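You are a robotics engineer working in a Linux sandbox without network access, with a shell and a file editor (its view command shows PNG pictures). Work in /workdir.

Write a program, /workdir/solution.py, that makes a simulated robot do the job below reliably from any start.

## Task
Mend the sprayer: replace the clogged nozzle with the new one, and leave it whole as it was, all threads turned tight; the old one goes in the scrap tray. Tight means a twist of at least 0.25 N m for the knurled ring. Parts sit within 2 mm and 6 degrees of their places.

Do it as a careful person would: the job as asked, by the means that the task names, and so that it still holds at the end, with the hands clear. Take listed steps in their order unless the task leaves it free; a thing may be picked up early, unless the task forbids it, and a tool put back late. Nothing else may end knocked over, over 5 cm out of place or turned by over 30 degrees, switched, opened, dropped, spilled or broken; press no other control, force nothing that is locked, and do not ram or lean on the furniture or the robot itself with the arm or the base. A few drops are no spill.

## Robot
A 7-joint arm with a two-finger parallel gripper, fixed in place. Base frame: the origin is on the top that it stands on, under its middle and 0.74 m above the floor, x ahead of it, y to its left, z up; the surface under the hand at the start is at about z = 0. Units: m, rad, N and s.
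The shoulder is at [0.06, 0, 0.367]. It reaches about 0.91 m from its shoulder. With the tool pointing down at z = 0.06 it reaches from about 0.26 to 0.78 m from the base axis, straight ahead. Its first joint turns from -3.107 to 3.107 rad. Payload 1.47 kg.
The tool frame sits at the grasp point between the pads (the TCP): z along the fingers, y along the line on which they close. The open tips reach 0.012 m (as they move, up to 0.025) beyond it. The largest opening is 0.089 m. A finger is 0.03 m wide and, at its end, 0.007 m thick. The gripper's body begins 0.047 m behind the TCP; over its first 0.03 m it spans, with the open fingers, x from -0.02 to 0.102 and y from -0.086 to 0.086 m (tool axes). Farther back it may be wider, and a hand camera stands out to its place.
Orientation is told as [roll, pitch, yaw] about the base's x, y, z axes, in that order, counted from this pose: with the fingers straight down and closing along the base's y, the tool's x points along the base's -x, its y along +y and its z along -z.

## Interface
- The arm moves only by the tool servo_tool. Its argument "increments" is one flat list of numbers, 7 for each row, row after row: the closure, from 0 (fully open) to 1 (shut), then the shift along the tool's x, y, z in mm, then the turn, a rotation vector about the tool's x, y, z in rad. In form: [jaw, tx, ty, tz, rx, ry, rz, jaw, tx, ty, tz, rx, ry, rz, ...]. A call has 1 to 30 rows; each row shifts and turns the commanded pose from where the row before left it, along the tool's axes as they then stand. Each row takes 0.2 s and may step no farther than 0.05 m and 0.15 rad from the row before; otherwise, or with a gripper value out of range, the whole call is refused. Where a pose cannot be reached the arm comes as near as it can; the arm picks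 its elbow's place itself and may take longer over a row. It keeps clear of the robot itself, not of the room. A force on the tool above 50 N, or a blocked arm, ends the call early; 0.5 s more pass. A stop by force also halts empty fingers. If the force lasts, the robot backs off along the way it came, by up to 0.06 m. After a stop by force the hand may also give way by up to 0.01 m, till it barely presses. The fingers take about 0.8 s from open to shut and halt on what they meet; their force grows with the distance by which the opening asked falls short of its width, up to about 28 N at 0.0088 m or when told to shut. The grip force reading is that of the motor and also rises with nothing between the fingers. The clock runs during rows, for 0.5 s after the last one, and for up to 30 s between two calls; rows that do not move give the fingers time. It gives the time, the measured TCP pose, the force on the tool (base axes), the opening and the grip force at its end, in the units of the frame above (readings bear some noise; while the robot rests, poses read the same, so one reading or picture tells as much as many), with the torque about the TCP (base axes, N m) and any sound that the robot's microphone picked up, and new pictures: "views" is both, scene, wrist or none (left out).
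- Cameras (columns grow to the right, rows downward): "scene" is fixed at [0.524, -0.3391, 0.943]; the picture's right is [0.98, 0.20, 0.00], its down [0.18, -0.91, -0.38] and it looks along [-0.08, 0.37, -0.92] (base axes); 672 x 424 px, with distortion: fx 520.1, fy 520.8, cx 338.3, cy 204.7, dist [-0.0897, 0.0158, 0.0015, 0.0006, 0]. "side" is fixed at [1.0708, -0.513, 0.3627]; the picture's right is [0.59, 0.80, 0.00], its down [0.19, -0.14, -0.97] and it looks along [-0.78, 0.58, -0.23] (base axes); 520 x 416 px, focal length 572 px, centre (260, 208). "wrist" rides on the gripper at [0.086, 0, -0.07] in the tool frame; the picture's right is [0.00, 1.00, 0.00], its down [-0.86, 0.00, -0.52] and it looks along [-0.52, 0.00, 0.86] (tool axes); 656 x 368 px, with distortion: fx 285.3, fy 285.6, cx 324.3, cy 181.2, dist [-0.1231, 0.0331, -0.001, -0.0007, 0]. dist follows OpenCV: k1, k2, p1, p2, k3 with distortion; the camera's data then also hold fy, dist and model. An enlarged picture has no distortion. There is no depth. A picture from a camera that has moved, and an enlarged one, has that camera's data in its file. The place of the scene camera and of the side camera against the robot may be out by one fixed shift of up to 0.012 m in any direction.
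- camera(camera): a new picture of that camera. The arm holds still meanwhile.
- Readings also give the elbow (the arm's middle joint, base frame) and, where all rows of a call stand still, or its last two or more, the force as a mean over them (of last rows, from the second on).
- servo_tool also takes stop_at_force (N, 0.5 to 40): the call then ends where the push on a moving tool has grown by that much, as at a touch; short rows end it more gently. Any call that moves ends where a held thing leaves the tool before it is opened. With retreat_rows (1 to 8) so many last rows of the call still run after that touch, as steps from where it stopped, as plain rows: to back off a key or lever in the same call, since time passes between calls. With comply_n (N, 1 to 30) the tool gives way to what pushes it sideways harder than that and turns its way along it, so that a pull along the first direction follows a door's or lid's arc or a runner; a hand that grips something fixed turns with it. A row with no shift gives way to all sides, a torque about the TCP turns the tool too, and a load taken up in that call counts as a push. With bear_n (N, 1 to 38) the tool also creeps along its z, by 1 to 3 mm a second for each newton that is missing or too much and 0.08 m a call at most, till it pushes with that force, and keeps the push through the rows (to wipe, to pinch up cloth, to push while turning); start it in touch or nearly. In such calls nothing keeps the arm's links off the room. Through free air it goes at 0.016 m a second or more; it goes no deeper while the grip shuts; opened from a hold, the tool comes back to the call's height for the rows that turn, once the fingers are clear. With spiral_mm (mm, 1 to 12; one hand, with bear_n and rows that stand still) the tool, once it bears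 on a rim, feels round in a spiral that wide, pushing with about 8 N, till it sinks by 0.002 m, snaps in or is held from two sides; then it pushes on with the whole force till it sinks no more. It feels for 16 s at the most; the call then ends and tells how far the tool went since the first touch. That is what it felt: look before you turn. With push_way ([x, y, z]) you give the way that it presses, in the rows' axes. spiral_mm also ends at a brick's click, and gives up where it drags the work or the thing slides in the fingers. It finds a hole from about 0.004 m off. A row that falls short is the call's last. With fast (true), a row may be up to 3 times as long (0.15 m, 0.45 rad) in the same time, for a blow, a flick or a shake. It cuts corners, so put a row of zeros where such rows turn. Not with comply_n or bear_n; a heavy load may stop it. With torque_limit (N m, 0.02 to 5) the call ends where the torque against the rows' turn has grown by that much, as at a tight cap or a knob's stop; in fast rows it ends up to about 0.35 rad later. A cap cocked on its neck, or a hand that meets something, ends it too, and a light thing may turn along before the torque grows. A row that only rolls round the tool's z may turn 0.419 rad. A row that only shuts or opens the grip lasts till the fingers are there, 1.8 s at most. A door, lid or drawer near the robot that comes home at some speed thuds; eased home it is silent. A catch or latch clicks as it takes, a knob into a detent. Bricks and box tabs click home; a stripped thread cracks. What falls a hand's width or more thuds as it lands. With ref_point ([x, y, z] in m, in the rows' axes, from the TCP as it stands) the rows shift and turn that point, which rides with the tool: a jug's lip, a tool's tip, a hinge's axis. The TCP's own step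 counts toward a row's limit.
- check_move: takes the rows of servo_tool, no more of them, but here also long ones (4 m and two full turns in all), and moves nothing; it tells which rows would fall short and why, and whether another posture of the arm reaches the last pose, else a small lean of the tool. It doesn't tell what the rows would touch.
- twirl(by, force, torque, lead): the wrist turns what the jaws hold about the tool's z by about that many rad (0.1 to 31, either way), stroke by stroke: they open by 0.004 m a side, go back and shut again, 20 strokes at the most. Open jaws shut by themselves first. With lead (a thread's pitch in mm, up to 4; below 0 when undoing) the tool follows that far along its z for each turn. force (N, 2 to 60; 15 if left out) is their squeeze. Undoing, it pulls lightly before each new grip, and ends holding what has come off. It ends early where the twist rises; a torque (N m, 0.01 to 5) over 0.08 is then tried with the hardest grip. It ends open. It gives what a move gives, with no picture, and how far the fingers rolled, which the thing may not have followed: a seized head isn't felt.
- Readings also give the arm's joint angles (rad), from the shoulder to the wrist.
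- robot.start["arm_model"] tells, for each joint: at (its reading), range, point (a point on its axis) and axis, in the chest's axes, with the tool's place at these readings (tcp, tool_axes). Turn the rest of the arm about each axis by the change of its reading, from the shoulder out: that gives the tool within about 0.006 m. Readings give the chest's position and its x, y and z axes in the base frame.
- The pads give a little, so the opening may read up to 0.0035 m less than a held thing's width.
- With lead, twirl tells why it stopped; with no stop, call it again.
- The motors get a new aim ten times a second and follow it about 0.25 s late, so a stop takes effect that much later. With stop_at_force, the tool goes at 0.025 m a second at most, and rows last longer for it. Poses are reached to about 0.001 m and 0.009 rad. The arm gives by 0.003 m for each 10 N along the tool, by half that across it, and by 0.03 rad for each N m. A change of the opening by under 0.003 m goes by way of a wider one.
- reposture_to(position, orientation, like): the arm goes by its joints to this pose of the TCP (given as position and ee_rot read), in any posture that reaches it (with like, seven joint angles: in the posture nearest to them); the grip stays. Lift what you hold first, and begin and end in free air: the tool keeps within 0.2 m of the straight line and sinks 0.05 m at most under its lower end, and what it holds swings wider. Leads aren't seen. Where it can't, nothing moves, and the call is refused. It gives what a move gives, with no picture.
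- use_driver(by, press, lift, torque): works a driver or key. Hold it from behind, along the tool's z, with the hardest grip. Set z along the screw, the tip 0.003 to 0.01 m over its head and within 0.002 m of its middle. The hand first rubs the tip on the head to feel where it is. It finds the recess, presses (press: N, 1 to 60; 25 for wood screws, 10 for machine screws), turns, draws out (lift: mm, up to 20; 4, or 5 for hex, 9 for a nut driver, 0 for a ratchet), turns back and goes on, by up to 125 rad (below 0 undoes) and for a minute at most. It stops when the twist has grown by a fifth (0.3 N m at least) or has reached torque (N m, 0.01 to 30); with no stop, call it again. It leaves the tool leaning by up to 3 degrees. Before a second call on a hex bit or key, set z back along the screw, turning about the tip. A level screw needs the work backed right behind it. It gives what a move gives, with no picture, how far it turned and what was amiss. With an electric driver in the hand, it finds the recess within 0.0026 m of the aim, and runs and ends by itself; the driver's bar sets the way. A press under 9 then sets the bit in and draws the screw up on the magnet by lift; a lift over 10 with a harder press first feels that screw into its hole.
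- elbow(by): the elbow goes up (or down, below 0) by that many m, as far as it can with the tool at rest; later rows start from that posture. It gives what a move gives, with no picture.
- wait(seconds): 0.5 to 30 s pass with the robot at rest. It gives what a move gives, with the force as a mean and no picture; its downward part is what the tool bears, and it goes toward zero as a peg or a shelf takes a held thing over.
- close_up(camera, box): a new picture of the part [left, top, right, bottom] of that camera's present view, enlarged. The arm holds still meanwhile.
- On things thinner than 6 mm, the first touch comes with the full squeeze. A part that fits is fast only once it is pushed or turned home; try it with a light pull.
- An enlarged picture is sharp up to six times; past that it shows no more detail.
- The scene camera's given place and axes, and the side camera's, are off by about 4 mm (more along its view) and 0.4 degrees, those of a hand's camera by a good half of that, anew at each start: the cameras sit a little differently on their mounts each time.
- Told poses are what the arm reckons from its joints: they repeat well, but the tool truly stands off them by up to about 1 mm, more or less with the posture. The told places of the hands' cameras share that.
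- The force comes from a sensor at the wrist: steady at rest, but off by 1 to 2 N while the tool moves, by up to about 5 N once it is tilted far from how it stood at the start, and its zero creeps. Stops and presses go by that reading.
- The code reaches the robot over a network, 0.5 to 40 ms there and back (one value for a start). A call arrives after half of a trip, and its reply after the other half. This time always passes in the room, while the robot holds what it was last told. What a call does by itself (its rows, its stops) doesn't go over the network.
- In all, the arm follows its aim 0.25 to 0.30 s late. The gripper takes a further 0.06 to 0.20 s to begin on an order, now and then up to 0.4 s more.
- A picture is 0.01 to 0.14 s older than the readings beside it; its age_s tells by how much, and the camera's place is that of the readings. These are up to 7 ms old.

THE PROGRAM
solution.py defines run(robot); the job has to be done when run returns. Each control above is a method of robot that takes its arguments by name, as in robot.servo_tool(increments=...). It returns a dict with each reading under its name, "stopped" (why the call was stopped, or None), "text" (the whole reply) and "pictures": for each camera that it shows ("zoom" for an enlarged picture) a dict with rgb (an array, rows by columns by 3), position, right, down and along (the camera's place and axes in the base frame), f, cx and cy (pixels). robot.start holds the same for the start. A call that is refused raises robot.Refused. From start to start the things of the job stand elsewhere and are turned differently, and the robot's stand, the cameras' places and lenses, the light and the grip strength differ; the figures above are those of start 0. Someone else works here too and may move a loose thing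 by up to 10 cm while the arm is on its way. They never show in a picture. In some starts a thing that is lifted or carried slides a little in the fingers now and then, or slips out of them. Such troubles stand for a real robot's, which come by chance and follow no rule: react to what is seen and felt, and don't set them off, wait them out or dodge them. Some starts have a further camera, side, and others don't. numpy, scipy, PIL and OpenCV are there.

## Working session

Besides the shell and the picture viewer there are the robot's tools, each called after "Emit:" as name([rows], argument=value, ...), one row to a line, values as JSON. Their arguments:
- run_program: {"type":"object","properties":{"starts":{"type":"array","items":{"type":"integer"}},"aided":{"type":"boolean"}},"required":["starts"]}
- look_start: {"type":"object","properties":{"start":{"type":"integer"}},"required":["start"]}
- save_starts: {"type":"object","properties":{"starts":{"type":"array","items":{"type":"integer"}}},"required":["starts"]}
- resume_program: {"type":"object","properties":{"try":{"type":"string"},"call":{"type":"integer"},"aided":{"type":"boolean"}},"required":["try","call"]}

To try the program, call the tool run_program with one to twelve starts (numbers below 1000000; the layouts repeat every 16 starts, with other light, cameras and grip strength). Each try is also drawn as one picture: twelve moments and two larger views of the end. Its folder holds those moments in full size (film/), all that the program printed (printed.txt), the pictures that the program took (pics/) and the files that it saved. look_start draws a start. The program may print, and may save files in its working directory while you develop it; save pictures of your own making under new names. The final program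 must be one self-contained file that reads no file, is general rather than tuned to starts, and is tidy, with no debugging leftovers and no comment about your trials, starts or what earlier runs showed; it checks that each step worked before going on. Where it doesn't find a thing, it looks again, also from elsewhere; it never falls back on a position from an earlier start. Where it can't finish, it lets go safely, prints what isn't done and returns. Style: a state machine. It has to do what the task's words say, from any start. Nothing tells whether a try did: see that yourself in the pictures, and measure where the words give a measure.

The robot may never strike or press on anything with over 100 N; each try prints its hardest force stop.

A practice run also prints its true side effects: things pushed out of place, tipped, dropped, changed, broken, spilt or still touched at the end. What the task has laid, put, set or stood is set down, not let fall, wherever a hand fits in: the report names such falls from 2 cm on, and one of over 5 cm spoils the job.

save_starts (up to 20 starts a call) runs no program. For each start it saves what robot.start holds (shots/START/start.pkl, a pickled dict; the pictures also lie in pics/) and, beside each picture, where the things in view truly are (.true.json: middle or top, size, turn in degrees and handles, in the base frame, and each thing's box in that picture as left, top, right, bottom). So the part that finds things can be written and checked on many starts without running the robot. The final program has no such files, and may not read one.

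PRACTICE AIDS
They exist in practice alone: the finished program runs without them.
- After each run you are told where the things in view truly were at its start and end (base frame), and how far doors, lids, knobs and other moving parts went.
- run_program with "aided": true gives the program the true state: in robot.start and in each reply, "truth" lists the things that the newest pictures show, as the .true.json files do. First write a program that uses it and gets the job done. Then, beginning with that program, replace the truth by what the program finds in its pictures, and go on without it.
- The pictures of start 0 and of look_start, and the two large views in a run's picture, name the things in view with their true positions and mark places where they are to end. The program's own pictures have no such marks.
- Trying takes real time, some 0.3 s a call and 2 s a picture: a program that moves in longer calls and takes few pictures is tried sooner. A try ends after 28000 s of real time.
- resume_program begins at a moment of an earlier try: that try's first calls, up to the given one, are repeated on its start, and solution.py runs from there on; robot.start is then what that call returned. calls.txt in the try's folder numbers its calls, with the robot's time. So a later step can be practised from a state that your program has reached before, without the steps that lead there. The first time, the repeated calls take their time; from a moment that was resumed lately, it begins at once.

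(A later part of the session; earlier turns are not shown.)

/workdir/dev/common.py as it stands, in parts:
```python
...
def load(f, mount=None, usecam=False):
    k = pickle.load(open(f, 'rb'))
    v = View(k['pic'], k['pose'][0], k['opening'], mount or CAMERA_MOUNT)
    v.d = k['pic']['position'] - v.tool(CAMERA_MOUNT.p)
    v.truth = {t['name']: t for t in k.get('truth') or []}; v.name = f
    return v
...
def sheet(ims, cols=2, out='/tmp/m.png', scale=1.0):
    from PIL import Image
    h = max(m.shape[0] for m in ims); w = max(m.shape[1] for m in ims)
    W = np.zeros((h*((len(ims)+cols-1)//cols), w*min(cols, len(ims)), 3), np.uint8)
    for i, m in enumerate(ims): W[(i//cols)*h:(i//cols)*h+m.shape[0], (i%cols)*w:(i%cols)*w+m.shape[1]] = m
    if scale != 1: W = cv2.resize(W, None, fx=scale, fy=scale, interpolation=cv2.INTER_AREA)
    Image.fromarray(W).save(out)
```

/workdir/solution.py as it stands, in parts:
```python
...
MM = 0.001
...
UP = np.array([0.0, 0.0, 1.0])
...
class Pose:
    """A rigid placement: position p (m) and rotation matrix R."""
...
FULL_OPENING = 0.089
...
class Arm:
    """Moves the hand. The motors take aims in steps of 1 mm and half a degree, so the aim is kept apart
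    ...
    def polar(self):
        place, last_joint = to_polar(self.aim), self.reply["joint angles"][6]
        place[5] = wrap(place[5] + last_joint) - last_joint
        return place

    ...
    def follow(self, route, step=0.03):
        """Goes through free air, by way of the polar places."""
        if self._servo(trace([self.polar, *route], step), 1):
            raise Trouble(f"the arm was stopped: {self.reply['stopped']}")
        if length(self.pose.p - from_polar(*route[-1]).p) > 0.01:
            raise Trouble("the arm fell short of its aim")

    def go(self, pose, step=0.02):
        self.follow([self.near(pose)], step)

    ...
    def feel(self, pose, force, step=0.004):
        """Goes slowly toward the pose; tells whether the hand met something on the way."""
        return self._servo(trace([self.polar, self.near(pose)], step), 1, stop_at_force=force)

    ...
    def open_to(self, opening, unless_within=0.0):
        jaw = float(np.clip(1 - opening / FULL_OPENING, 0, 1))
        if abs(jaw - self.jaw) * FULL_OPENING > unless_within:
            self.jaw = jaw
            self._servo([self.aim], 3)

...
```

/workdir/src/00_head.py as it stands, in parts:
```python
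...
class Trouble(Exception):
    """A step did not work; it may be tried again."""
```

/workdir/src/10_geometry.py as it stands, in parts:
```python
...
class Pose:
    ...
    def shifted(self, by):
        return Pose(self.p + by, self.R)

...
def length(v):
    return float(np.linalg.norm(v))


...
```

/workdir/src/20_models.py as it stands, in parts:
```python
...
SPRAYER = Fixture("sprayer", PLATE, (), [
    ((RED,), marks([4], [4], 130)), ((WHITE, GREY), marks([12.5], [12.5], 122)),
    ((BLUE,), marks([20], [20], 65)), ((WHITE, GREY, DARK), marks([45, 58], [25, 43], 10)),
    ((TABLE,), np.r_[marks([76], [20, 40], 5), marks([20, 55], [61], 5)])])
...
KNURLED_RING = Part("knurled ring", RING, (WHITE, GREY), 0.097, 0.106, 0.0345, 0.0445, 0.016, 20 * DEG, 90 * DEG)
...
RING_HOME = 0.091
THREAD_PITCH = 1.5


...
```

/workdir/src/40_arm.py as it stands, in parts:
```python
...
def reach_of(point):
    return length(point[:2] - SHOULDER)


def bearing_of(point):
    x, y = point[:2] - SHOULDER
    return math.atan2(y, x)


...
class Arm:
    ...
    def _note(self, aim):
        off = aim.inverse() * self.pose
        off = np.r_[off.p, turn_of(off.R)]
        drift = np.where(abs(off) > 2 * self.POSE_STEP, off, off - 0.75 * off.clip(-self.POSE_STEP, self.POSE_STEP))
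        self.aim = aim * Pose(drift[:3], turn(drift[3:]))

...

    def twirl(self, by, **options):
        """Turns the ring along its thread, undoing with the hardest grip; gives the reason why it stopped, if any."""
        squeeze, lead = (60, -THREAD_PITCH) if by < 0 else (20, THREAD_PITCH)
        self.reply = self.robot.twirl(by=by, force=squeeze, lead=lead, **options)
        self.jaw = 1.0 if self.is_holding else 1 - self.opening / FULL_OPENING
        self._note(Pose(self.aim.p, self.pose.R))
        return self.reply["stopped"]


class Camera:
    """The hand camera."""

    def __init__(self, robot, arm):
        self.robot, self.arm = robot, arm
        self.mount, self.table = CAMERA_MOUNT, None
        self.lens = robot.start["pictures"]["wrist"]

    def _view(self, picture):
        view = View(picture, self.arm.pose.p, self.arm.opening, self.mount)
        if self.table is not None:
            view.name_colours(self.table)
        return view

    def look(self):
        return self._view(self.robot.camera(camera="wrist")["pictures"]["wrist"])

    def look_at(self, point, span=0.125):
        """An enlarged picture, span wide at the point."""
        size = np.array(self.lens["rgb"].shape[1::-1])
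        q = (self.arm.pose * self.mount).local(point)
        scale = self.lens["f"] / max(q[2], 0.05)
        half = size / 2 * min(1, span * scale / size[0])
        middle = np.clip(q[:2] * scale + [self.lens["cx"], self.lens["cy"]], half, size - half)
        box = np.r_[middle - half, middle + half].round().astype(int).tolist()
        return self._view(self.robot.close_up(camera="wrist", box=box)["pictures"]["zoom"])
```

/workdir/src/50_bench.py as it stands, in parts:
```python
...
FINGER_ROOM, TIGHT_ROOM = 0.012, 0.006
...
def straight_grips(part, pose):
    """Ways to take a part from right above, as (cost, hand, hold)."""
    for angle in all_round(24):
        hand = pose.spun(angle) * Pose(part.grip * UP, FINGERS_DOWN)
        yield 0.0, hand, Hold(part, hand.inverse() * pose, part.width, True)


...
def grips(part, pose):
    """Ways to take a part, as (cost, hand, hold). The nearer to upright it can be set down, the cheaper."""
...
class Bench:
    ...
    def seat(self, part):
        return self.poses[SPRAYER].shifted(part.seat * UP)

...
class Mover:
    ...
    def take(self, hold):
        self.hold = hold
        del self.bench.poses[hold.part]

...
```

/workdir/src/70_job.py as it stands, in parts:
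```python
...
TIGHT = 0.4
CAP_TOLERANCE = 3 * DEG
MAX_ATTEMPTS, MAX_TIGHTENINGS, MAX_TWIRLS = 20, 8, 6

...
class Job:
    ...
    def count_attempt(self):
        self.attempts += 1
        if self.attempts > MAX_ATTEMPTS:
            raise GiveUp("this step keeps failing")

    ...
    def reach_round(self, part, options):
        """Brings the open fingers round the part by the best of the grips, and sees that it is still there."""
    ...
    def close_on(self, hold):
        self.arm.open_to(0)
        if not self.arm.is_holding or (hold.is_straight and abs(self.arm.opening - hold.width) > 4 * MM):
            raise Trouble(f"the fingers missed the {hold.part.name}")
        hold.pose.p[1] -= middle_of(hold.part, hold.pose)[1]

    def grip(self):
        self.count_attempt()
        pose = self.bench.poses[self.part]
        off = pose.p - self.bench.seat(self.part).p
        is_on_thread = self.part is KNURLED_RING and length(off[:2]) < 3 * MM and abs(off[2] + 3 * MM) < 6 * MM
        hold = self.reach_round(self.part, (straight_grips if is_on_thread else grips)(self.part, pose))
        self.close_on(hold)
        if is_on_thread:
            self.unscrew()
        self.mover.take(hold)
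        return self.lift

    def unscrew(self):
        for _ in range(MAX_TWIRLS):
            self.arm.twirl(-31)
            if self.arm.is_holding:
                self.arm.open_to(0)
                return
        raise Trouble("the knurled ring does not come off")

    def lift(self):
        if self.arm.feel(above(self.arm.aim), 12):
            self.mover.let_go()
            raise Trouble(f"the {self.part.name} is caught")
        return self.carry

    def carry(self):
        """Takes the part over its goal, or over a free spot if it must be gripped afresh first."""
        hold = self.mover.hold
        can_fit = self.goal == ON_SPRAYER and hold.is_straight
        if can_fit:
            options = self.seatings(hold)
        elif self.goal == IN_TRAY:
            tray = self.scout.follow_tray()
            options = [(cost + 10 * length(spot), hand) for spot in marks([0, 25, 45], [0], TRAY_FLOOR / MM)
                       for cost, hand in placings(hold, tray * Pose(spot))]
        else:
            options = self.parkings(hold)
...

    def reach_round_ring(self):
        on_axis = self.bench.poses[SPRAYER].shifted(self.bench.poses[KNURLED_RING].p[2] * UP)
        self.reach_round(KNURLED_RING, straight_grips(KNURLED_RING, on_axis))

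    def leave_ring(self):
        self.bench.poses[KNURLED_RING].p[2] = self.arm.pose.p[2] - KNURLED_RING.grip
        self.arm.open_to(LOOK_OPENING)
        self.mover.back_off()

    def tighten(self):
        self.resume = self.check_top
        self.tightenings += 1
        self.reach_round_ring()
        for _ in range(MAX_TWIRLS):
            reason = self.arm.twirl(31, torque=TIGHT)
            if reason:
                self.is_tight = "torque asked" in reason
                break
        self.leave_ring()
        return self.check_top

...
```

Emit:
resume_program(try="027_start35", call=43, aided=true)

```text
start 35: the program ran to its end; ended at 224 s after 28 calls; force stops 0; side effects: gun ring is still touched; picture: runs/028_start35/film.png
truly, at the start (base frame, m): new nozzle middle [0.527, 0.251, 0.021], turned 156.0 degrees; air cap middle [0.375, 0.125, 0.127], turned 0.0 degrees; knurled ring middle [0.375, 0.125, 0.106], turned 0.0 degrees; scrap tray top [0.655, 0.085, 0.004], turned 0.0 degrees; leaflet middle [0.362, 0.4, 0.133], turned 2.0 degrees
truly, at the end (base frame, m): new nozzle middle [0.527, 0.251, 0.021], turned 156.0 degrees; air cap middle [0.374, 0.125, 0.127], turned 2.0 degrees; knurled ring middle [0.375, 0.125, 0.112], turned -161.0 degrees; clogged nozzle middle [0.375, 0.125, 0.107], turned 0.0 degrees; scrap tray top [0.655, 0.085, 0.004], turned 0.0 degrees; nozzle block middle [0.52, 0.18, 0.009], turned 0.0 degrees; leaflet middle [0.362, 0.4, 0.133], turned 2.0 degrees; scrap tray middle [0.655, 0.085, 0.014], turned 0.0 degrees
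! [(0.112, -10.0)]
! wound z131.8 F[0.1, -0.1, -0.3] T0.01 j7 2.47
! shut z131.8 F[2.9, -2.1, -0.3] T0.05 j7 2.47
! turn z132.1 F[2.9, -1.2, -0.4] T-0.38 j7 2.09
! turn z132.6 F[2.9, 0.1, -0.1] T-0.37 j7 1.69
! turn z132.9 F[3.1, -1.0, -0.3] T-0.31 j7 1.29
!   pull [(0.113, -8.0)] z133.9 F[1.5, 0.1, -0.9] T0.01 j7 1.27
! turn z133.1 F[0.1, 0.1, 2.2] T0.01 j7 0.87
! turn z133.0 F[0.5, 0.1, -0.3] T0.01 j7 0.49
! turn z133.2 F[2.3, -2.4, -0.2] T0.00 j7 0.08
!   pull [(0.113, 61.0)] z134.3 F[1.1, -0.7, -1.4] T0.00 j7 0.07
! turn z132.8 F[1.4, -2.3, -0.5] T0.01 j7 -0.32
! turn z132.9 F[3.1, -2.9, -1.3] T0.00 j7 -0.72
! turn z132.9 F[3.4, -2.5, -1.6] T0.00 j7 -1.11
!   pull [(0.113, 130.0)] z135.2 F[2.6, -0.1, -1.3] T0.00 j7 -1.12
! turn z133.7 F[1.9, -0.3, 2.3] T0.00 j7 -1.52
! turn z133.7 F[1.2, -0.4, 0.2] T0.01 j7 -1.92
! turn z133.7 F[1.7, -2.4, -0.6] T0.00 j7 -2.32
!   pull [(0.113, -161.0)] z134.8 F[2.0, -2.3, -2.2] T0.00 j7 -2.32
```

```bash
cd /workdir; cat > dev/e16.py <<'E'

@logged
def run(robot):
    arm = Arm(robot); arm.jaw = 1 - arm.opening / FULL_OPENING
    def S(t):
        r = arm.reply; print('! %s z%.1f F%s T%.2f %s' % (t, r['position'][2] * 1000, r['contact_force'], r['wrist_torque'][2], (r['stopped'] or '')[:12]))
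    def ring():
        r = robot.camera(camera='wrist'); return [(t['centre'][2], t['yaw']) for t in r['truth'] if t['name'] == 'knurled ring']
    rows = lambda *r: robot.servo_tool(increments=list(r) + [1, 0, 0, 0, 0, 0, 0] * 2)
    arm.follow([np.r_[arm.polar[:5], -2.5]]); home = arm.aim
    for rep in range(3):
        arm.open_to(0); S('shut %s' % ring())
        if rep == 1:
            arm.reply = rows(*[1, 0, 0, -0.1, 0, 0, -0.4] * 2); S('turn %s' % ring())
        if rep == 2:
            arm.reply = rows(*[1, 0, 0, 0.1, 0, 0, -0.4] * 4); S('turn pushing %s' % ring())
        for k in range(3):
            arm.reply = rows(1, 0, 0, -1.5, 0, 0, 0); S('  pull %s' % ring())
        arm.aim = arm.pose
        arm.feel(Pose(home.p - 3 * MM * UP, arm.aim.R), 4, 0.002); S('down %s' % ring())
        arm.open_to(0.057); arm.go(home)
E
cat src/*.py dev/rec.py dev/e16.py | sed 's/\[-900:\]/[-2000:]/' > solution.py
```

```text
(no output)
```

Emit:
resume_program(try="027_start35", call=43, aided=true)

```text
start 35: the program ran to its end; ended at 233 s after 42 calls; force stops 0; side effects: none; picture: runs/029_start35/film.png
truly, at the start (base frame, m): new nozzle middle [0.527, 0.251, 0.021], turned 156.0 degrees; air cap middle [0.375, 0.125, 0.127], turned 0.0 degrees; knurled ring middle [0.375, 0.125, 0.106], turned 0.0 degrees; scrap tray top [0.655, 0.085, 0.004], turned 0.0 degrees; leaflet middle [0.362, 0.4, 0.133], turned 2.0 degrees
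truly, at the end (base frame, m): new nozzle middle [0.527, 0.251, 0.021], turned 156.0 degrees; air cap middle [0.374, 0.125, 0.127], turned 1.0 degrees; knurled ring middle [0.375, 0.125, 0.112], turned 127.0 degrees; clogged nozzle middle [0.375, 0.125, 0.107], turned 0.0 degrees; scrap tray top [0.655, 0.085, 0.004], turned 0.0 degrees; nozzle block middle [0.52, 0.18, 0.009], turned 0.0 degrees; leaflet middle [0.362, 0.4, 0.133], turned 2.0 degrees; scrap tray middle [0.655, 0.085, 0.014], turned 0.0 degrees
! shut [(0.112, -10.0)] z132.1 F[3.2, -0.1, -0.4] T-0.01
!   pull [(0.112, -10.0)] z132.8 F[2.6, 0.2, -0.6] T0.01
!   pull [(0.114, -10.0)] z134.4 F[0.7, 0.0, -1.2] T0.00
!   pull [(0.116, -10.0)] z136.2 F[0.4, 0.1, -1.2] T0.01
! down [(0.112, -10.0)] z132.4 F[0.9, 0.0, -0.4] T0.01 stopped in r
! shut [(0.112, -10.0)] z132.3 F[0.3, 0.1, -0.2] T0.01
! turn [(0.112, 36.0)] z132.4 F[0.4, -0.3, 0.0] T0.01
!   pull [(0.113, 36.0)] z133.4 F[0.5, 0.1, -1.4] T0.01
!   pull [(0.115, 36.0)] z135.3 F[0.6, 0.2, -1.5] T0.00
!   pull [(0.116, 36.0)] z136.9 F[0.6, -0.3, -1.5] T0.00
! down [(0.112, 36.0)] z132.3 F[1.0, 0.0, -0.3] T0.01 stopped in r
! shut [(0.112, 36.0)] z132.4 F[0.8, 0.0, -0.2] T0.00
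! turn pushing [(0.112, 128.0)] z132.5 F[-0.1, -0.9, 3.1] T-0.01
!   pull [(0.112, 127.0)] z133.0 F[0.6, -0.1, -1.3] T0.01
!   pull [(0.114, 127.0)] z134.6 F[0.2, 0.0, -1.6] T0.01
!   pull [(0.116, 127.0)] z136.5 F[0.1, -0.3, -1.5] T0.01
! down [(0.112, 127.0)] z132.5 F[0.4, -0.4, -0.1] T0.01 stopped in r
```

```bash
cd /workdir; python3 - <<'E'
p='src/40_arm.py'; s=open(p).read()
old=s[s.index("    def twirl(self, by, **options):"):s.index("class Camera")]
new='''    def screw_down(self, torque):
        """Turns the ring down its thread for a while; gives the reason why it stopped, if any."""
        self.reply = self.robot.twirl(by=31, force=20, torque=torque, lead=THREAD_PITCH / MM)
        self.jaw = 1.0 if self.is_holding else 1 - self.opening / FULL_OPENING
        self._note(Pose(self.aim.p, self.pose.R))
        return self.reply["stopped"]


'''
s=s.replace(old,new); open(p,'w').write(s)
p='src/20_models.py'; s=open(p).read()
s=s.replace("THREAD_PITCH = 1.5\n","THREAD_PITCH = 1.5 * MM\n"); open(p,'w').write(s)
p='src/70_job.py'; s=open(p).read()
old=s[s.index("    def grip(self):"):s.index("    def lift(self):")]
new='''    def grip(self):
        self.count_attempt()
        pose = self.bench.poses[self.part]
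        off = pose.p - self.bench.seat(self.part).p
        if self.part is KNURLED_RING and length(off[:2]) < 3 * MM and abs(off[2] + 3 * MM) < 6 * MM:
            return self.unscrew
        hold = self.reach_round(self.part, grips(self.part, pose))
        self.close_on(hold)
        self.mover.take(hold)
        return self.lift

    def reach_round_ring(self):
        on_axis = self.bench.poses[SPRAYER].shifted(self.bench.poses[KNURLED_RING].p[2] * UP)
        return self.reach_round(KNURLED_RING, straight_grips(KNURLED_RING, on_axis))

    def turn_ring_back(self, hold, angle):
        """One stroke up the thread, with a light pull, so that the ring does not jam at the thread's end."""
        ring = self.bench.poses[KNURLED_RING].p
        axis = reach_of(self.bench.poses[SPRAYER].p), bearing_of(self.bench.poses[SPRAYER].p)
        height, rise = ring[2] + KNURLED_RING.grip, THREAD_PITCH * angle / (2 * math.pi)
        self.arm.settle_at(np.array([*axis, height, 0, 0, -angle / 2]))
        self.close_on(hold)
        self.arm.follow([np.array([*axis, height + 1.5 * MM, 0, 0, -angle / 2]),
                         np.array([*axis, height + 1.5 * MM + rise, 0, 0, angle / 2])])
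        ring[2] = min(ring[2] + rise, KNURLED_RING.seat)

    def unscrew(self):
        hold = self.reach_round_ring()
        for _ in range(MAX_STROKES):
            self.turn_ring_back(hold, STROKE)
            if not self.arm.feel(self.arm.aim.shifted(8 * MM * UP), 7, 0.0015):
                self.mover.take(hold)
                return self.lift
            self.arm.open_to(hold.width + FINGER_ROOM)
        raise Trouble("the knurled ring does not come off")

'''
s=s.replace(old,new)
old=s[s.index("    def reach_round_ring(self):\n        on_axis = self.bench.poses[SPRAYER].shifted(self.bench.poses[KNURLED_RING].p[2] * UP)\n        self.reach_round("):s.index("    def leave_ring")]
s=s.replace(old,'')
s=s.replace("reason = self.arm.twirl(31, torque=TIGHT)","reason = self.arm.screw_down(TIGHT)")
s=s.replace("        self.reach_round_ring()\n        self.arm.twirl(-1.5)\n","        self.turn_ring_back(self.reach_round_ring(), STROKE / 2)\n")
s=s.replace("MAX_ATTEMPTS, MAX_TIGHTENINGS, MAX_TWIRLS = 20, 8, 6","STROKE = 4.8\nMAX_ATTEMPTS, MAX_TIGHTENINGS, MAX_TWIRLS, MAX_STROKES = 20, 8, 6, 9")
s=s.replace("self.arm.settle_at(np.array([*axis, height, 0, 0, -angle / 2]))","self.arm.follow([np.array([*axis, height, 0, 0, -angle / 2])])")
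open(p,'w').write(s)
E
cd runs/027_start40; grep -E '^! #|measured (baffle|new)' log.txt | grep -v untwist | head -24 | cut -c1-150; n=$(grep -n 'DROP.*baffle' log.txt | tail -1 | cut -d: -f1); tail -n +$n log.txt | grep -E 'pic v|recognise' | head -12 | cut -c1-100
```

```text
! #54 DROP carry knurled ring at [0.2114, -0.2707, 0.1961]
! #54 carry knurled ring: Trouble('the part slipped out of the fingers')
   measured baffle ring [ 282.9 -176.2  103.3] tilt 0.0 yaw -44.6 err [-0.1  0.8 -0.7] true -22.0 0
! #112 DROP carry baffle ring at [0.3402, -0.3, 0.138]
! #112 carry baffle ring: Trouble('the part slipped out of the fingers')
   measured baffle ring [ 338.4 -301.6    0.2] tilt 0.0 yaw 0.0 err [0.4 0.4 0.2] true -35.0 0
   measured new nozzle [ 336.3 -228.4   -0.1] tilt 0.0 yaw 0.0 err [ 0.3 -0.4  0. ] true -14.0 0
! #172 DROP carry new nozzle at [0.3364, -0.2289, 0.1906]
! #172 carry new nozzle: Trouble('the part slipped out of the fingers')
   measured new nozzle [ 356.8 -214.4   25.6] tilt 104.0 yaw -40.2 err [1.  0.7 0.5] true 3.0 104
   measured new nozzle [ 201.3 -441.2   15. ] tilt 103.8 yaw 1.4 err [ 0.8 -0.  -0. ] true 36.0 104
   measured new nozzle [ 181.7 -440.7    0.1] tilt 0.0 yaw -0.0 err [0.7 0.3 0.2] true 162.0 0
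   measured new nozzle [ 283.7 -176.7   86.3] tilt 0.0 yaw 30.4 err [0.7 0.3 0.4] true -167.0 0
   measured baffle ring [ 338.3 -301.8    0.3] tilt 0.0 yaw 0.0 err [0.3 0.2 0.3] true -35.0 0
! #270 DROP fit baffle ring at [0.2825, -0.1767, 0.1871]
! #270 fit baffle ring: Trouble('the part slipped out of the fingers')
! #374 look baffle ring: Trouble('the baffle ring is not to be found')
! #506 look baffle ring: Trouble('the baffle ring is not to be found')
! #607 look baffle ring: Trouble('the baffle ring is not to be found')
! #721 look baffle ring: Trouble('the baffle ring is not to be found')
! #830 look baffle ring: Trouble('the baffle ring is not to be found')
   measured baffle ring [ 253.6 -166.5   39.8] tilt 90.1 yaw -122.5 err [-31.    5.9 -81.1] true -35.0 29
! #894 grip baffle ring: Trouble('the hand cannot get there')
! #1019 look baffle ring: Trouble('the baffle ring is not to be found')
      #276 pic v057 look baffle ring
   recognise baffle ring None 0.2s
      #279 pic v058 look baffle ring
      #283 pic v059 look baffle ring
   recognise baffle ring None 0.1s
      #286 pic v060 look baffle ring
   recognise baffle ring sup 0.46 col 0.45 tilt 86 0.2s
      #289 pic v061 look baffle ring
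   recognise baffle ring sup 0.59 col 0.54 tilt 92 0.2s
      #292 pic v062 look baffle ring
   recognise baffle ring None 0.3s
      #296 pic v063 look baffle ring
```

```bash
cd /workdir; cat > /tmp/a.py <<'E'
import sys,re; sys.path.insert(0,'dev')
from common import *
sheet([(255*(load('runs/027_start40/v%03d.pkl'%n).rgb/255)**0.8).astype(np.uint8) for n in (57,58,60,61)],2,scale=0.8)
E
python3 /tmp/a.py
```

```text
(no output)
```

View /tmp/m.png

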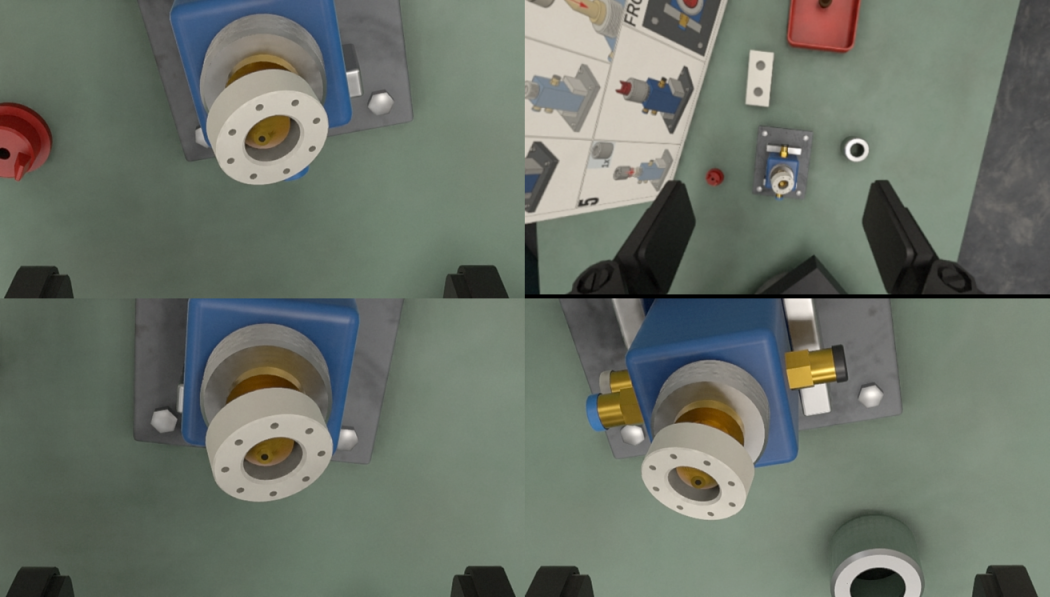

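```bash
cd /workdir; head -c 1500 dev/e11.py; echo ...; cat dev/t_dry.py | head -60
```

```text
def fk(model, q):
    T = Pose(); pts = []
    for at, a, p, ax in zip(model['at'], q, model['point'], model['axis']):
        pts.append(T(p)); T = T * Pose(p, turn(unit(np.array(ax)) * (a - at))) * Pose(-np.array(p))
    return np.array(pts) + [0, 0, 0.367]
@logged
def run(robot):
    arm = Arm(robot); model = robot.start['arm_model']
    arm.follow([np.array([0.4, -0.4, 0.3, 0, 0, 0])])
    for reach in (0.3, 0.42, 0.56):
        for way in (90, -90, 60, -60, 130, -130):   # direction in which the fingers point, from outward
            spin = way * DEG; lean_axis = np.array([math.sin(spin), -math.cos(spin)])
            for lean in (0, 60, -42, 0):
                z = 0.17 if lean == 0 else 0.15
                place = np.array([reach, -0.65, z, *(lean * DEG * lean_axis), spin])
                ok = arm.can_follow([place])
                if not ok: print('@ r %.2f way %4d lean %3d cannot' % (reach, way, lean)); continue
                try: arm.follow([place])
                except Trouble as e: print('@', e)
                q = arm.reply['joint angles']; pts = fk(model, q); R = turn_z(0.65)
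                if lean: print('@ r %.2f way %4d lean %3d' % (reach, way, lean), np.round(q, 2), 'elbow', (R @ (pts[3] - [.06, 0, 0])).round(2), 'wrist in tool', arm.pose.local(pts[5]).round(3), 'fore', (R @ unit(pts[5] - pts[3])).round(2), 'camz %.2f' % arm.pose.R[2, 0])
...
__name__ = 'x'
exec(open('/workdir/dev/t_plan.py').read()); __name__ = '__main__'
import multiprocessing as mp
RUNS = sorted(glob.glob('runs/014_*')) + ['runs/013_start0']
def first(b, options, but=None):
    return next(b.with_room(options, 0.0, but), None)
def sequence(b, part, pose, verbose=False):
    out = []
    for k in range(6):
        b.poses[part] = pose
        g = first(b, [(c + extra, h, hold.width + room, hold) for c, h, hold in grips(part, pose) for room, extra in ((FINGER_ROOM, 0), (TIGHT_ROOM, 1))], part)
        del b.poses[part]
        if not g: return out + ['NOGRIP']
        hand, _, hold = g
        if hold.is_straight: return out + ['ok']
        try: spot = b.free_spot(lean_of(hold.pose.inverse()) > 31 * DEG)
        except Trouble: return out + ['NOROOM']
        q = first(b, [(c, h, hold.width + FINGER_ROOM, None) for c, h in placings(hold, spot)])
        if not q: return out + ['NOPLACE slant %.0f' % (lean_of(hold.pose.inverse()) / DEG)]
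        new = q[0] * hold.pose
        out.append('%.0f/%.0f>%.0f/%.0f' % (pose.tilt / DEG, lean_of(hand) / DEG, new.tilt / DEG, lean_of(q[0]) / DEG) + (' at %s gap %.0f' % (spot.p[:2], b.gaps(q[0], hold.width + FINGER_ROOM)[-1] * 1000) if verbose else ''))
        pose = resting(part.shape, *spot.p[:2]) if new.tilt < 30 * DEG else resting(part.shape, *spot.p[:2], part.lying if new.tilt < 2.6 else math.pi, math.atan2(new.axis[1], new.axis[0]))
    return out + ['LOOP']
def job(run):
    b, views = bench_of(run); rng = np.random.default_rng(int(run.split('t')[-1])); lines = []
    for part in (KNURLED_RING, AIR_CAP, BAFFLE_RING):
        b.poses[part] = resting(part.shape, *b.free_spot(False).p[:2])
    parked = dict(b.poses)
    for part, tilt in [(NEW_NOZZLE, NEW_NOZZLE.lying)] * 4 + [(NEW_NOZZLE, 0), (AIR_CAP, AIR_CAP.lying), (KNURLED_RING, 90 * DEG), (KNURLED_RING, math.pi), (BAFFLE_RING, 90 * DEG), (AIR_CAP, math.pi)]:
        b.poses = dict(parked); b.poses.pop(part, None)
        while True:
            xy = b.poses[SPRAYER].p[:2] + rng.uniform(-.2, .2, 2)
            pose = resting(part.shape, *xy, tilt, rng.uniform(0, 6.3))
            if b.is_on_table(pose.p) and length(xy - SHOULDER) > .17 and min(gap(part.shape, pose, *s) for s in b.solids()) > 0.002: break
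        t0 = time.time(); r = sequence(b, part, pose, run.endswith('t1'))
        lines.append('%s %s %s %s %.0fs' % (run[-3:], part.name[:4], xy, ' '.join(r), time.time() - t0) + (' PINCH' if '104/0>' in r[0] and 0 else '') + (' near %.0f mm' % (1000 * min(gap(part.shape, pose, *s) for s in b.solids(part))) if r[-1] != 'ok' else ''))
    return lines
with mp.Pool(2) as pool:
    for L in pool.imap(job, RUNS): print('\n'.join(L), flush=True)
```

```bash
cd /workdir; ls; ls src dev keep runs; wc -l src/*; cat dev/build.sh
```

```text
__pycache__
dev
keep
pics
runs
shots
solution.py
src
start0
dev:
build.sh
cal1.py
chk_mount.py
common.py
dims.py
drop.py
e1.py
e10.py
e11.py
e12.py
e13.py
e14.py
e15.py
e16.py
e2.py
e3.py
e4.py
e5.py
e6.py
e7.py
e8.py
e9.py
exp_lib.py
mont.py
mount0.pkl
rec.py
t_cal.py
t_dry.py
t_plan.py
t_survey.py
watch.py

keep:
src_018

runs:
002_start0
003_start0
004_start0
005_start0
006_start0
007_start0
008_start10
008_start12
008_start14
008_start15
008_start4
008_start7
009_start0
009_start12
009_start3
009_start8
010_start0
011_start17
011_start18
011_start21
011_start24
011_start25
011_start27
011_start29
011_start31
012_start0
013_start0
014_start1
014_start10
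014_start11
014_start15
014_start2
014_start4
014_start5
014_start8
015_start11
016_start5
017_start1
018_start1
018_start11
018_start13
018_start3
018_start5
018_start9
019_start12
019_start14
019_start16
019_start20
019_start26
019_start6
019_start7
019_start8
020_start6
021_start6
022_start6
023_start6
024_start32
024_start34
024_start35
024_start38
024_start39
024_start44
025_start35
026_start35
027_start33
027_start35
027_start37
027_start40
027_start41
027_start43
027_start45
027_start47
028_start35
029_start35

src:
00_head.py
10_geometry.py
20_models.py
30_vision.py
40_arm.py
50_bench.py
60_scout.py
70_job.py
   25 src/00_head.py
  193 src/10_geometry.py
  131 src/20_models.py
  263 src/30_vision.py
  190 src/40_arm.py
  282 src/50_bench.py
  195 src/60_scout.py
  338 src/70_job.py
 1617 total
#!/bin/bash
# usage: dev/build.sh [dev files...]  -> solution.py
cd /workdir; cat src/*.py "$@" > solution.py; python3 -m py_compile solution.py && wc -l solution.py
```

```bash
cd /workdir; cat src/00_head.py src/10_geometry.py src/20_models.py
```

```text
"""Mend the sprayer: swap its clogged nozzle for the new one and build it up again.

All seeing is done with the hand camera, by laying models of the things over its pictures.
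The same models keep the hand clear of its surroundings. Job is the state machine.
"""

import contextlib
import functools
import heapq
import itertools
import math
from dataclasses import dataclass

import cv2
import numpy as np
from scipy.spatial import ConvexHull
from scipy.spatial.transform import Rotation

MM = 0.001
DEG = math.pi / 180
UP = np.array([0.0, 0.0, 1.0])


class Trouble(Exception):
    """A step did not work; it may be tried again."""


# ---------------------------------------------------------------- geometry

CELL = 0.1 * MM


class Pose:
    """A rigid placement: position p (m) and rotation matrix R."""

    def __init__(self, p=(0, 0, 0), R=None):
        self.p = np.array(p, float)
        self.R = np.eye(3) if R is None else np.array(R, float)

    def __call__(self, points):
        return np.asarray(points, float) @ self.R.T + self.p

    def __mul__(self, other):
        return Pose(self(other.p), self.R @ other.R)

    def local(self, points):
        return (np.asarray(points, float) - self.p) @ self.R

    def inverse(self):
        return Pose(self.local([0, 0, 0]), self.R.T)

    def shifted(self, by):
        return Pose(self.p + by, self.R)

    def spun(self, angle):
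        """Turned about its own axis."""
        return Pose(self.p, self.R @ turn_z(angle))

    @property
    def axis(self):
        return self.R[:, 2]

    @property
    def yaw(self):
        return math.atan2(self.R[1, 0], self.R[0, 0])

    @property
    def tilt(self):
        return angle_between(self.axis, UP)


def turn(vector):
    return cv2.Rodrigues(np.array(vector, float))[0]


def turn_z(angle):
    return turn([0, 0, angle])


def turn_y(angle):
    return turn([0, angle, 0])


def turn_of(R):
    return Rotation.from_matrix(R).as_rotvec()


def unit(v):
    return v / (np.linalg.norm(v, axis=-1, keepdims=True) + 1e-12)


def length(v):
    return float(np.linalg.norm(v))


def angle_between(a, b):
    return math.acos(float(np.clip(np.dot(a, b), -1, 1)))


def shortest_turn(a, b):
    """The smallest rotation that takes direction a to direction b."""
    about = np.cross(a, b)
    if length(about) < 1e-9:
        about = np.cross(a, [0.6, 0.8, 0.0])
    return turn(unit(about) * angle_between(a, b))


def wrap(angle, period=2 * math.pi):
    return (angle + period / 2) % period - period / 2


def all_round(count):
    return 2 * math.pi * np.arange(count) / count


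def on_table(x, y, yaw=0.0, z=0.0):
    return Pose([x, y, z], turn_z(yaw))


class Shape:
    """A solid made of a turned profile and of blocks, given in mm.

    profile: its outline as (radius, height) corners, counter-clockwise.
    blocks: (x0, x1, y0, y1, z0, z1), optionally followed by the x0, x1, y0, y1 at z1.
    circles: (z, radius) of further visible circles round the axis.
    """

    def __init__(self, profile=(), blocks=(), circles=(), spacing=1.5):
        self.profile = np.array(profile, float).reshape(-1, 2) * MM
        self.spacing = spacing * MM
        self.blocks = [self._corners(*block) for block in blocks]
        self.faces = [np.unique(ConvexHull(block).equations.round(7), axis=0) for block in self.blocks]
        curves = [self._circle(z, r) for r, z in self.profile[1:] if r > 0]
        curves += [self._circle(z * MM, r * MM) for z, r in circles]
        for block, i in itertools.product(self.blocks, range(4)):
            j = (i + 1) % 4
            curves += [self._line(block[a], block[b]) for a, b in ((i, j), (i + 4, j + 4), (i, i + 4))]
        self.creases = np.concatenate(curves)
        self.points = np.concatenate([self.creases[::2, 0], *self.blocks])
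        self.low, self.high = self.points.min(0), self.points.max(0)
        self.middle = (self.low + self.high) / 2
        self.radius = np.linalg.norm(self.points - self.middle, axis=1).max()
        self.section = np.zeros((1, 1), bool)
        if len(self.profile):
            cells = np.round(self.profile / CELL).astype(np.int32)
            section = np.zeros((cells[:, 1].max() + 3, cells[:, 0].max() + 3), np.uint8)
            cv2.fillPoly(section, [cells], 1)
            section[0] = 0
            self.section = cv2.erode(section, np.ones((3, 3), np.uint8)).astype(bool)

    @staticmethod
    def _corners(x0, x1, y0, y1, z0, z1, *top):
        ends = ((x0, x1, y0, y1, z0), (*(top or (x0, x1, y0, y1)), z1))
        return MM * np.array([(x, y, z) for a, b, c, d, z in ends for x, y in ((a, c), (b, c), (b, d), (a, d))])

    def _circle(self, z, r):
        a = all_round(max(8, int(2 * math.pi * r / self.spacing)))
        return np.stack([np.c_[r * np.cos(a), r * np.sin(a), z + 0 * a], np.c_[-np.sin(a), np.cos(a), 0 * a]], 1)

    def _line(self, a, b):
        count = max(1, int(length(b - a) / self.spacing))
        share = np.linspace(0.08, 0.92, count + 2)[1:-1, None]
        return np.stack([a + share * (b - a), np.tile(unit(b - a), (count, 1))], 1)

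    def _walls(self):
        return [(a, b) for a, b in zip(self.profile, self.profile[1:]) if b[1] - a[1] > 2 * MM]

    def edges(self, eye):
        """Points and directions of the creases, and of the outline as seen from eye."""
        curves = [self.creases]
        bearing, away = math.atan2(eye[1], eye[0]), length(eye[:2]) + 1e-9
        for (r0, z0), (r1, z1) in self._walls():
            cosine = (r0 + (r1 - r0) / (z1 - z0) * (eye[2] - z0)) / away
            if abs(cosine) < 1:
                for a in (bearing + math.acos(cosine), bearing - math.acos(cosine)):
                    c, s = math.cos(a), math.sin(a)
                    curves.append(self._line(np.array([r0 * c, r0 * s, z0]), np.array([r1 * c, r1 * s, z1])))
        return np.concatenate(curves)

    def _block_distances(self, points):
        return [(faces[:, :3] @ points.T + faces[:, 3:]).max(0) for faces in self.faces]

    def distance(self, points):
        """How far the points lie outside the shape at least; bores count as filled."""
        away, z = np.hypot(points[:, 0], points[:, 1]), points[:, 2]
        walls = [np.max([away - max(r0, r1), z0 - MM - z, z - z1 - MM], 0) for (r0, z0), (r1, z1) in self._walls()]
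        return np.min(self._block_distances(points) + walls, 0)

    def contains(self, points):
        rows, columns = self.section.shape
        inside = self.section[np.clip(points[:, 2] / CELL + 0.5, 0, rows - 1).astype(int),
                              np.clip(np.hypot(points[:, 0], points[:, 1]) / CELL + 0.5, 0, columns - 1).astype(int)]
        for distance in self._block_distances(points):
            inside |= distance < -CELL
        return inside

    def hides(self, points, eye):
        """Which of the points (in the shape's frame) the shape hides from eye."""
        ray = unit(eye - points)
        with np.errstate(divide="ignore", invalid="ignore"):
            a, b = (self.low - points) / ray, (self.high - points) / ray
        enter = np.maximum(np.fmin(a, b).max(1), 0.3 * MM)
        leave = np.minimum(np.fmax(a, b).min(1), np.linalg.norm(eye - points, axis=1))
        hidden = np.zeros(len(points), bool)
        near = leave > enter
        depth = enter[near, None] + (leave - enter)[near, None] * np.linspace(0, 1, 48) ** 1.5
        samples = points[near, None] + depth[..., None] * ray[near, None]
        hidden[near] = self.contains(samples.reshape(-1, 3)).reshape(-1, 48).any(1)
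        return hidden


def gap(a, pose_a, b, pose_b):
    """The least distance between two placed shapes, never overstated."""
    apart = length(pose_a(a.middle) - pose_b(b.middle)) - a.radius - b.radius
    if apart > 0.05:
        return apart
    a_in_b = pose_b.inverse() * pose_a
    return min(b.distance(a_in_b(a.points)).min(), a.distance(a_in_b.local(b.points)).min())


# ---------------------------------------------------------------- the things of the job

TABLE, WHITE, GREY, DARK, BROWN, BRASS, RED, BLUE, UNKNOWN = range(9)

NOZZLE = Shape([(0, 0), (6, 0), (7, 1), (7, 13), (11, 13), (11, 18.1), (7, 18.1), (7, 34.1), (2, 42.2), (0, 42.2)],
               circles=[(5.2, 7.1), (7, 7.1)], spacing=0.9)
BAFFLE = Shape([(8.2, 0), (15.15, 0), (15.15, 10), (8.2, 10), (7.5, 9.3), (7.5, 0.7), (8.2, 0)], spacing=1.1)
CAP = Shape([(7.5, 0), (16.55, 0), (16.55, 4.2), (12.6, 4.2), (12.6, 15.1), (11.6, 16.3), (2.9, 16.3), (2.9, 14),
             (7.5, 7), (7.5, 0)],
            blocks=[(6, 11.5, -4, 4, 16.3, 26.3, 8.8, 10.8, -3.8, 3.8),
                    (-11.5, -6, -4, 4, 16.3, 26.3, -10.8, -8.8, -3.8, 3.8)], spacing=1.1)
RING = Shape([(18.7, 0), (21.7, 0), (22.25, 0.5), (22.25, 29), (20.25, 31), (13.1, 31), (13.1, 27), (18.7, 27),
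              (18.7, 0)])
BOSS = Shape([(7.5, 85), (18, 85), (18, 99), (8.2, 99), (7.5, 98.3), (7.5, 85)])
BODY = Shape(blocks=[(-24, 24, -23, 23, 10, 85), (-34, -24, -32, 32, 10, 40), (24, 34, -32, 32, 10, 40),
                     (24, 47, -7, 7, 54, 70), (-47, -24, -7, 7, 40, 78)], spacing=4)
PLATE = Shape(blocks=[(-64.7, 64.7, -49.6, 49.6, 0, 10)], spacing=3)
TRAY = Shape(blocks=[(-75, -72, -55, 55, 4, 28), (72, 75, -55, 55, 4, 28), (-75, 75, -55, -52, 4, 28),
                     (-75, 75, 52, 55, 4, 28), (-75, 75, -55, 55, 0, 4)], spacing=4)
TRAY_FLOOR = 4 * MM
BLOCK = Shape(blocks=[(-45, 45, -20, 20, 0, 18)], spacing=3)
LEAFLET = Shape(blocks=[(-211, 211, -76, 118, 0, 265, -211, 211, 76, 78)], spacing=8)
STAND = Shape(blocks=[(-150, 138, -140, 240, 0, 105), (5, 115, -55, 55, 100, 420)], spacing=12)
TABLE_TOP = Shape(blocks=[(-2000, 2000, -2000, 2000, -500, 0)], spacing=4000)


def marks(xs, ys, z):
    """Points (given in mm) at each x and y, mirrored into all four quarters."""
    return MM * np.unique([(a * x, b * y, z) for x in xs for y in ys for a in (1, -1) for b in (1, -1)], axis=0)


def panel_marks(xs, heights):
    """Points in the plane of the leaflet's sloping front."""
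    return MM * np.array([(side * x, -76 + 152 * z / 265, z) for x in xs for z in heights for side in (1, -1)])


@dataclass(frozen=True, eq=False)
class Fixture:
    """A thing on the table, known by the colours at some of its points; the first lie round its axis."""
    name: str
    shape: Shape
    colours: tuple
    pattern: list


NOT_WHITE = (TABLE, GREY, DARK, BROWN, RED, BLUE)
SPRAYER = Fixture("sprayer", PLATE, (), [
    ((RED,), marks([4], [4], 130)), ((WHITE, GREY), marks([12.5], [12.5], 122)),
    ((BLUE,), marks([20], [20], 65)), ((WHITE, GREY, DARK), marks([45, 58], [25, 43], 10)),
    ((TABLE,), np.r_[marks([76], [20, 40], 5), marks([20, 55], [61], 5)])])
SCRAP_TRAY = Fixture("scrap tray", TRAY, (RED,), [
    ((RED,), marks([20], [20], 4)), ((RED,), np.r_[marks([70], [0, 40], 26), marks([0, 55], [50], 26)]),
    ((TABLE,), np.r_[marks([84], [0, 40], 24), marks([0, 55], [64], 24)])])
NOZZLE_BLOCK = Fixture("nozzle block", BLOCK, (WHITE, GREY, DARK), [
    ((WHITE,), marks([4], [4], 18)), ((WHITE,), marks([10, 39], [14], 18)),
    ((TABLE,), np.r_[marks([53], [12], 14), marks([0, 35], [28], 14)])])
LEAFLET_STAND = Fixture("leaflet", LEAFLET, tuple(range(UNKNOWN)), [
    ((WHITE,), marks([10], [10], 132)), ((WHITE,), panel_marks([40, 100, 160], [130, 180, 250])),
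    ((WHITE,), panel_marks([200], [15, 70, 130, 190, 250])),
    (NOT_WHITE, np.r_[panel_marks([235], [40, 130, 220]), panel_marks([50, 170], [295])]),
    ((TABLE,), marks([30, 110, 190], [0], 0) - [0, 0.088, 0])])


@dataclass(frozen=True, eq=False)
class Part:
    """A part of the sprayer. Heights are above its foot, or of its foot above the table."""
    name: str
    shape: Shape
    colours: tuple
    seat: float      # its foot when it is set on the sprayer
    mouth: float     # its foot once the sprayer has caught it
    grip: float      # the TCP when the hand holds it straight from above
    width: float     # its width there
    waist: float     # where it is widest, and so is held when the hand comes aslant
    rocks: float     # a tilt from which it safely rocks back onto its foot
    lying: float     # its tilt when it lies on its side
    turns: int = 24  # in how many turns about its axis it sits as it did
    has_horns: bool = False
    has_equal_faces: bool = False


KNURLED_RING = Part("knurled ring", RING, (WHITE, GREY), 0.097, 0.106, 0.0345, 0.0445, 0.016, 20 * DEG, 90 * DEG)
AIR_CAP = Part("air cap", CAP, (RED,), 0.114, 0.123, 0.031, 0.0252, 0.002, 24 * DEG, 108 * DEG,
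               turns=2, has_horns=True)
BAFFLE_RING = Part("baffle ring", BAFFLE, (WHITE, GREY), 0.104, 0.123, 0.0267, 0.0303, 0.005, 24 * DEG, 90 * DEG,
                   turns=8, has_equal_faces=True)
OLD_NOZZLE = Part("clogged nozzle", NOZZLE, (BROWN,), 0.086, 0.0975, 0.0455, 0.014, 0.0155, 10 * DEG, 104 * DEG)
NEW_NOZZLE = Part("new nozzle", NOZZLE, (BRASS,), 0.086, 0.0975, 0.0455, 0.014, 0.0155, 10 * DEG, 104 * DEG)
RING_HOME = 0.091
THREAD_PITCH = 1.5 * MM


def middle_of(part, pose):
    return pose(part.shape.middle)


def resting(shape, x, y, tilt=0.0, heading=0.0, spin=0.0, floor=0.0):
    """The pose of a shape that rests on the floor with its middle over x, y."""
    turned = Pose(R=turn_z(heading) @ turn_y(tilt) @ turn_z(spin))
    middle = turned(shape.middle)
    return turned.shifted([x - middle[0], y - middle[1], floor - turned(shape.points)[:, 2].min()])


def tip_reach(opening):
    """How far the fingertips stand beyond the TCP; they swing on links of 55 mm."""
    return 0.012 - 0.04204 + math.sqrt(0.055 ** 2 - (opening / 2 - 0.009) ** 2)


def finger_blocks(opening, extra=0.0):
    y, tip, x = opening / 2 / MM - extra, tip_reach(opening) / MM + extra, 15 + extra

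    def span(side, thickness):
        return sorted((side * y, side * (y + thickness + 2 * extra)))

    return [block for side in (1, -1) for block in (
        (-x, x, *span(side, 7), tip - 10, tip), (-x, x, *span(side, 15), tip - 38, tip - 10),
        (-x - 5, x + 5, *span(side, 52), tip - 85, tip - 38, -x - 3, x + 3, *span(side, 24)))]


@functools.lru_cache
def hand_shape(opening):
    """The fingers and, with 5 mm to spare, the gripper's body, the camera, its strut and the last link."""
    return Shape(blocks=[*finger_blocks(opening), (-43, 43, -55, 55, -150, -42, -25, 25, -51, 51),
                         (66, 112, -20, 20, -108, -62), (20, 90, -20, 20, -145, -92),
                         (-60, -20, -30, 30, -122, -71), (-44, 44, -44, 57, -290, -145)], spacing=8)


WRIST = Shape(blocks=[(-130, -20, -100, 100, -300, -195)], spacing=12)
WRIST_CENTRE = (-0.076, 0, -0.247)
```

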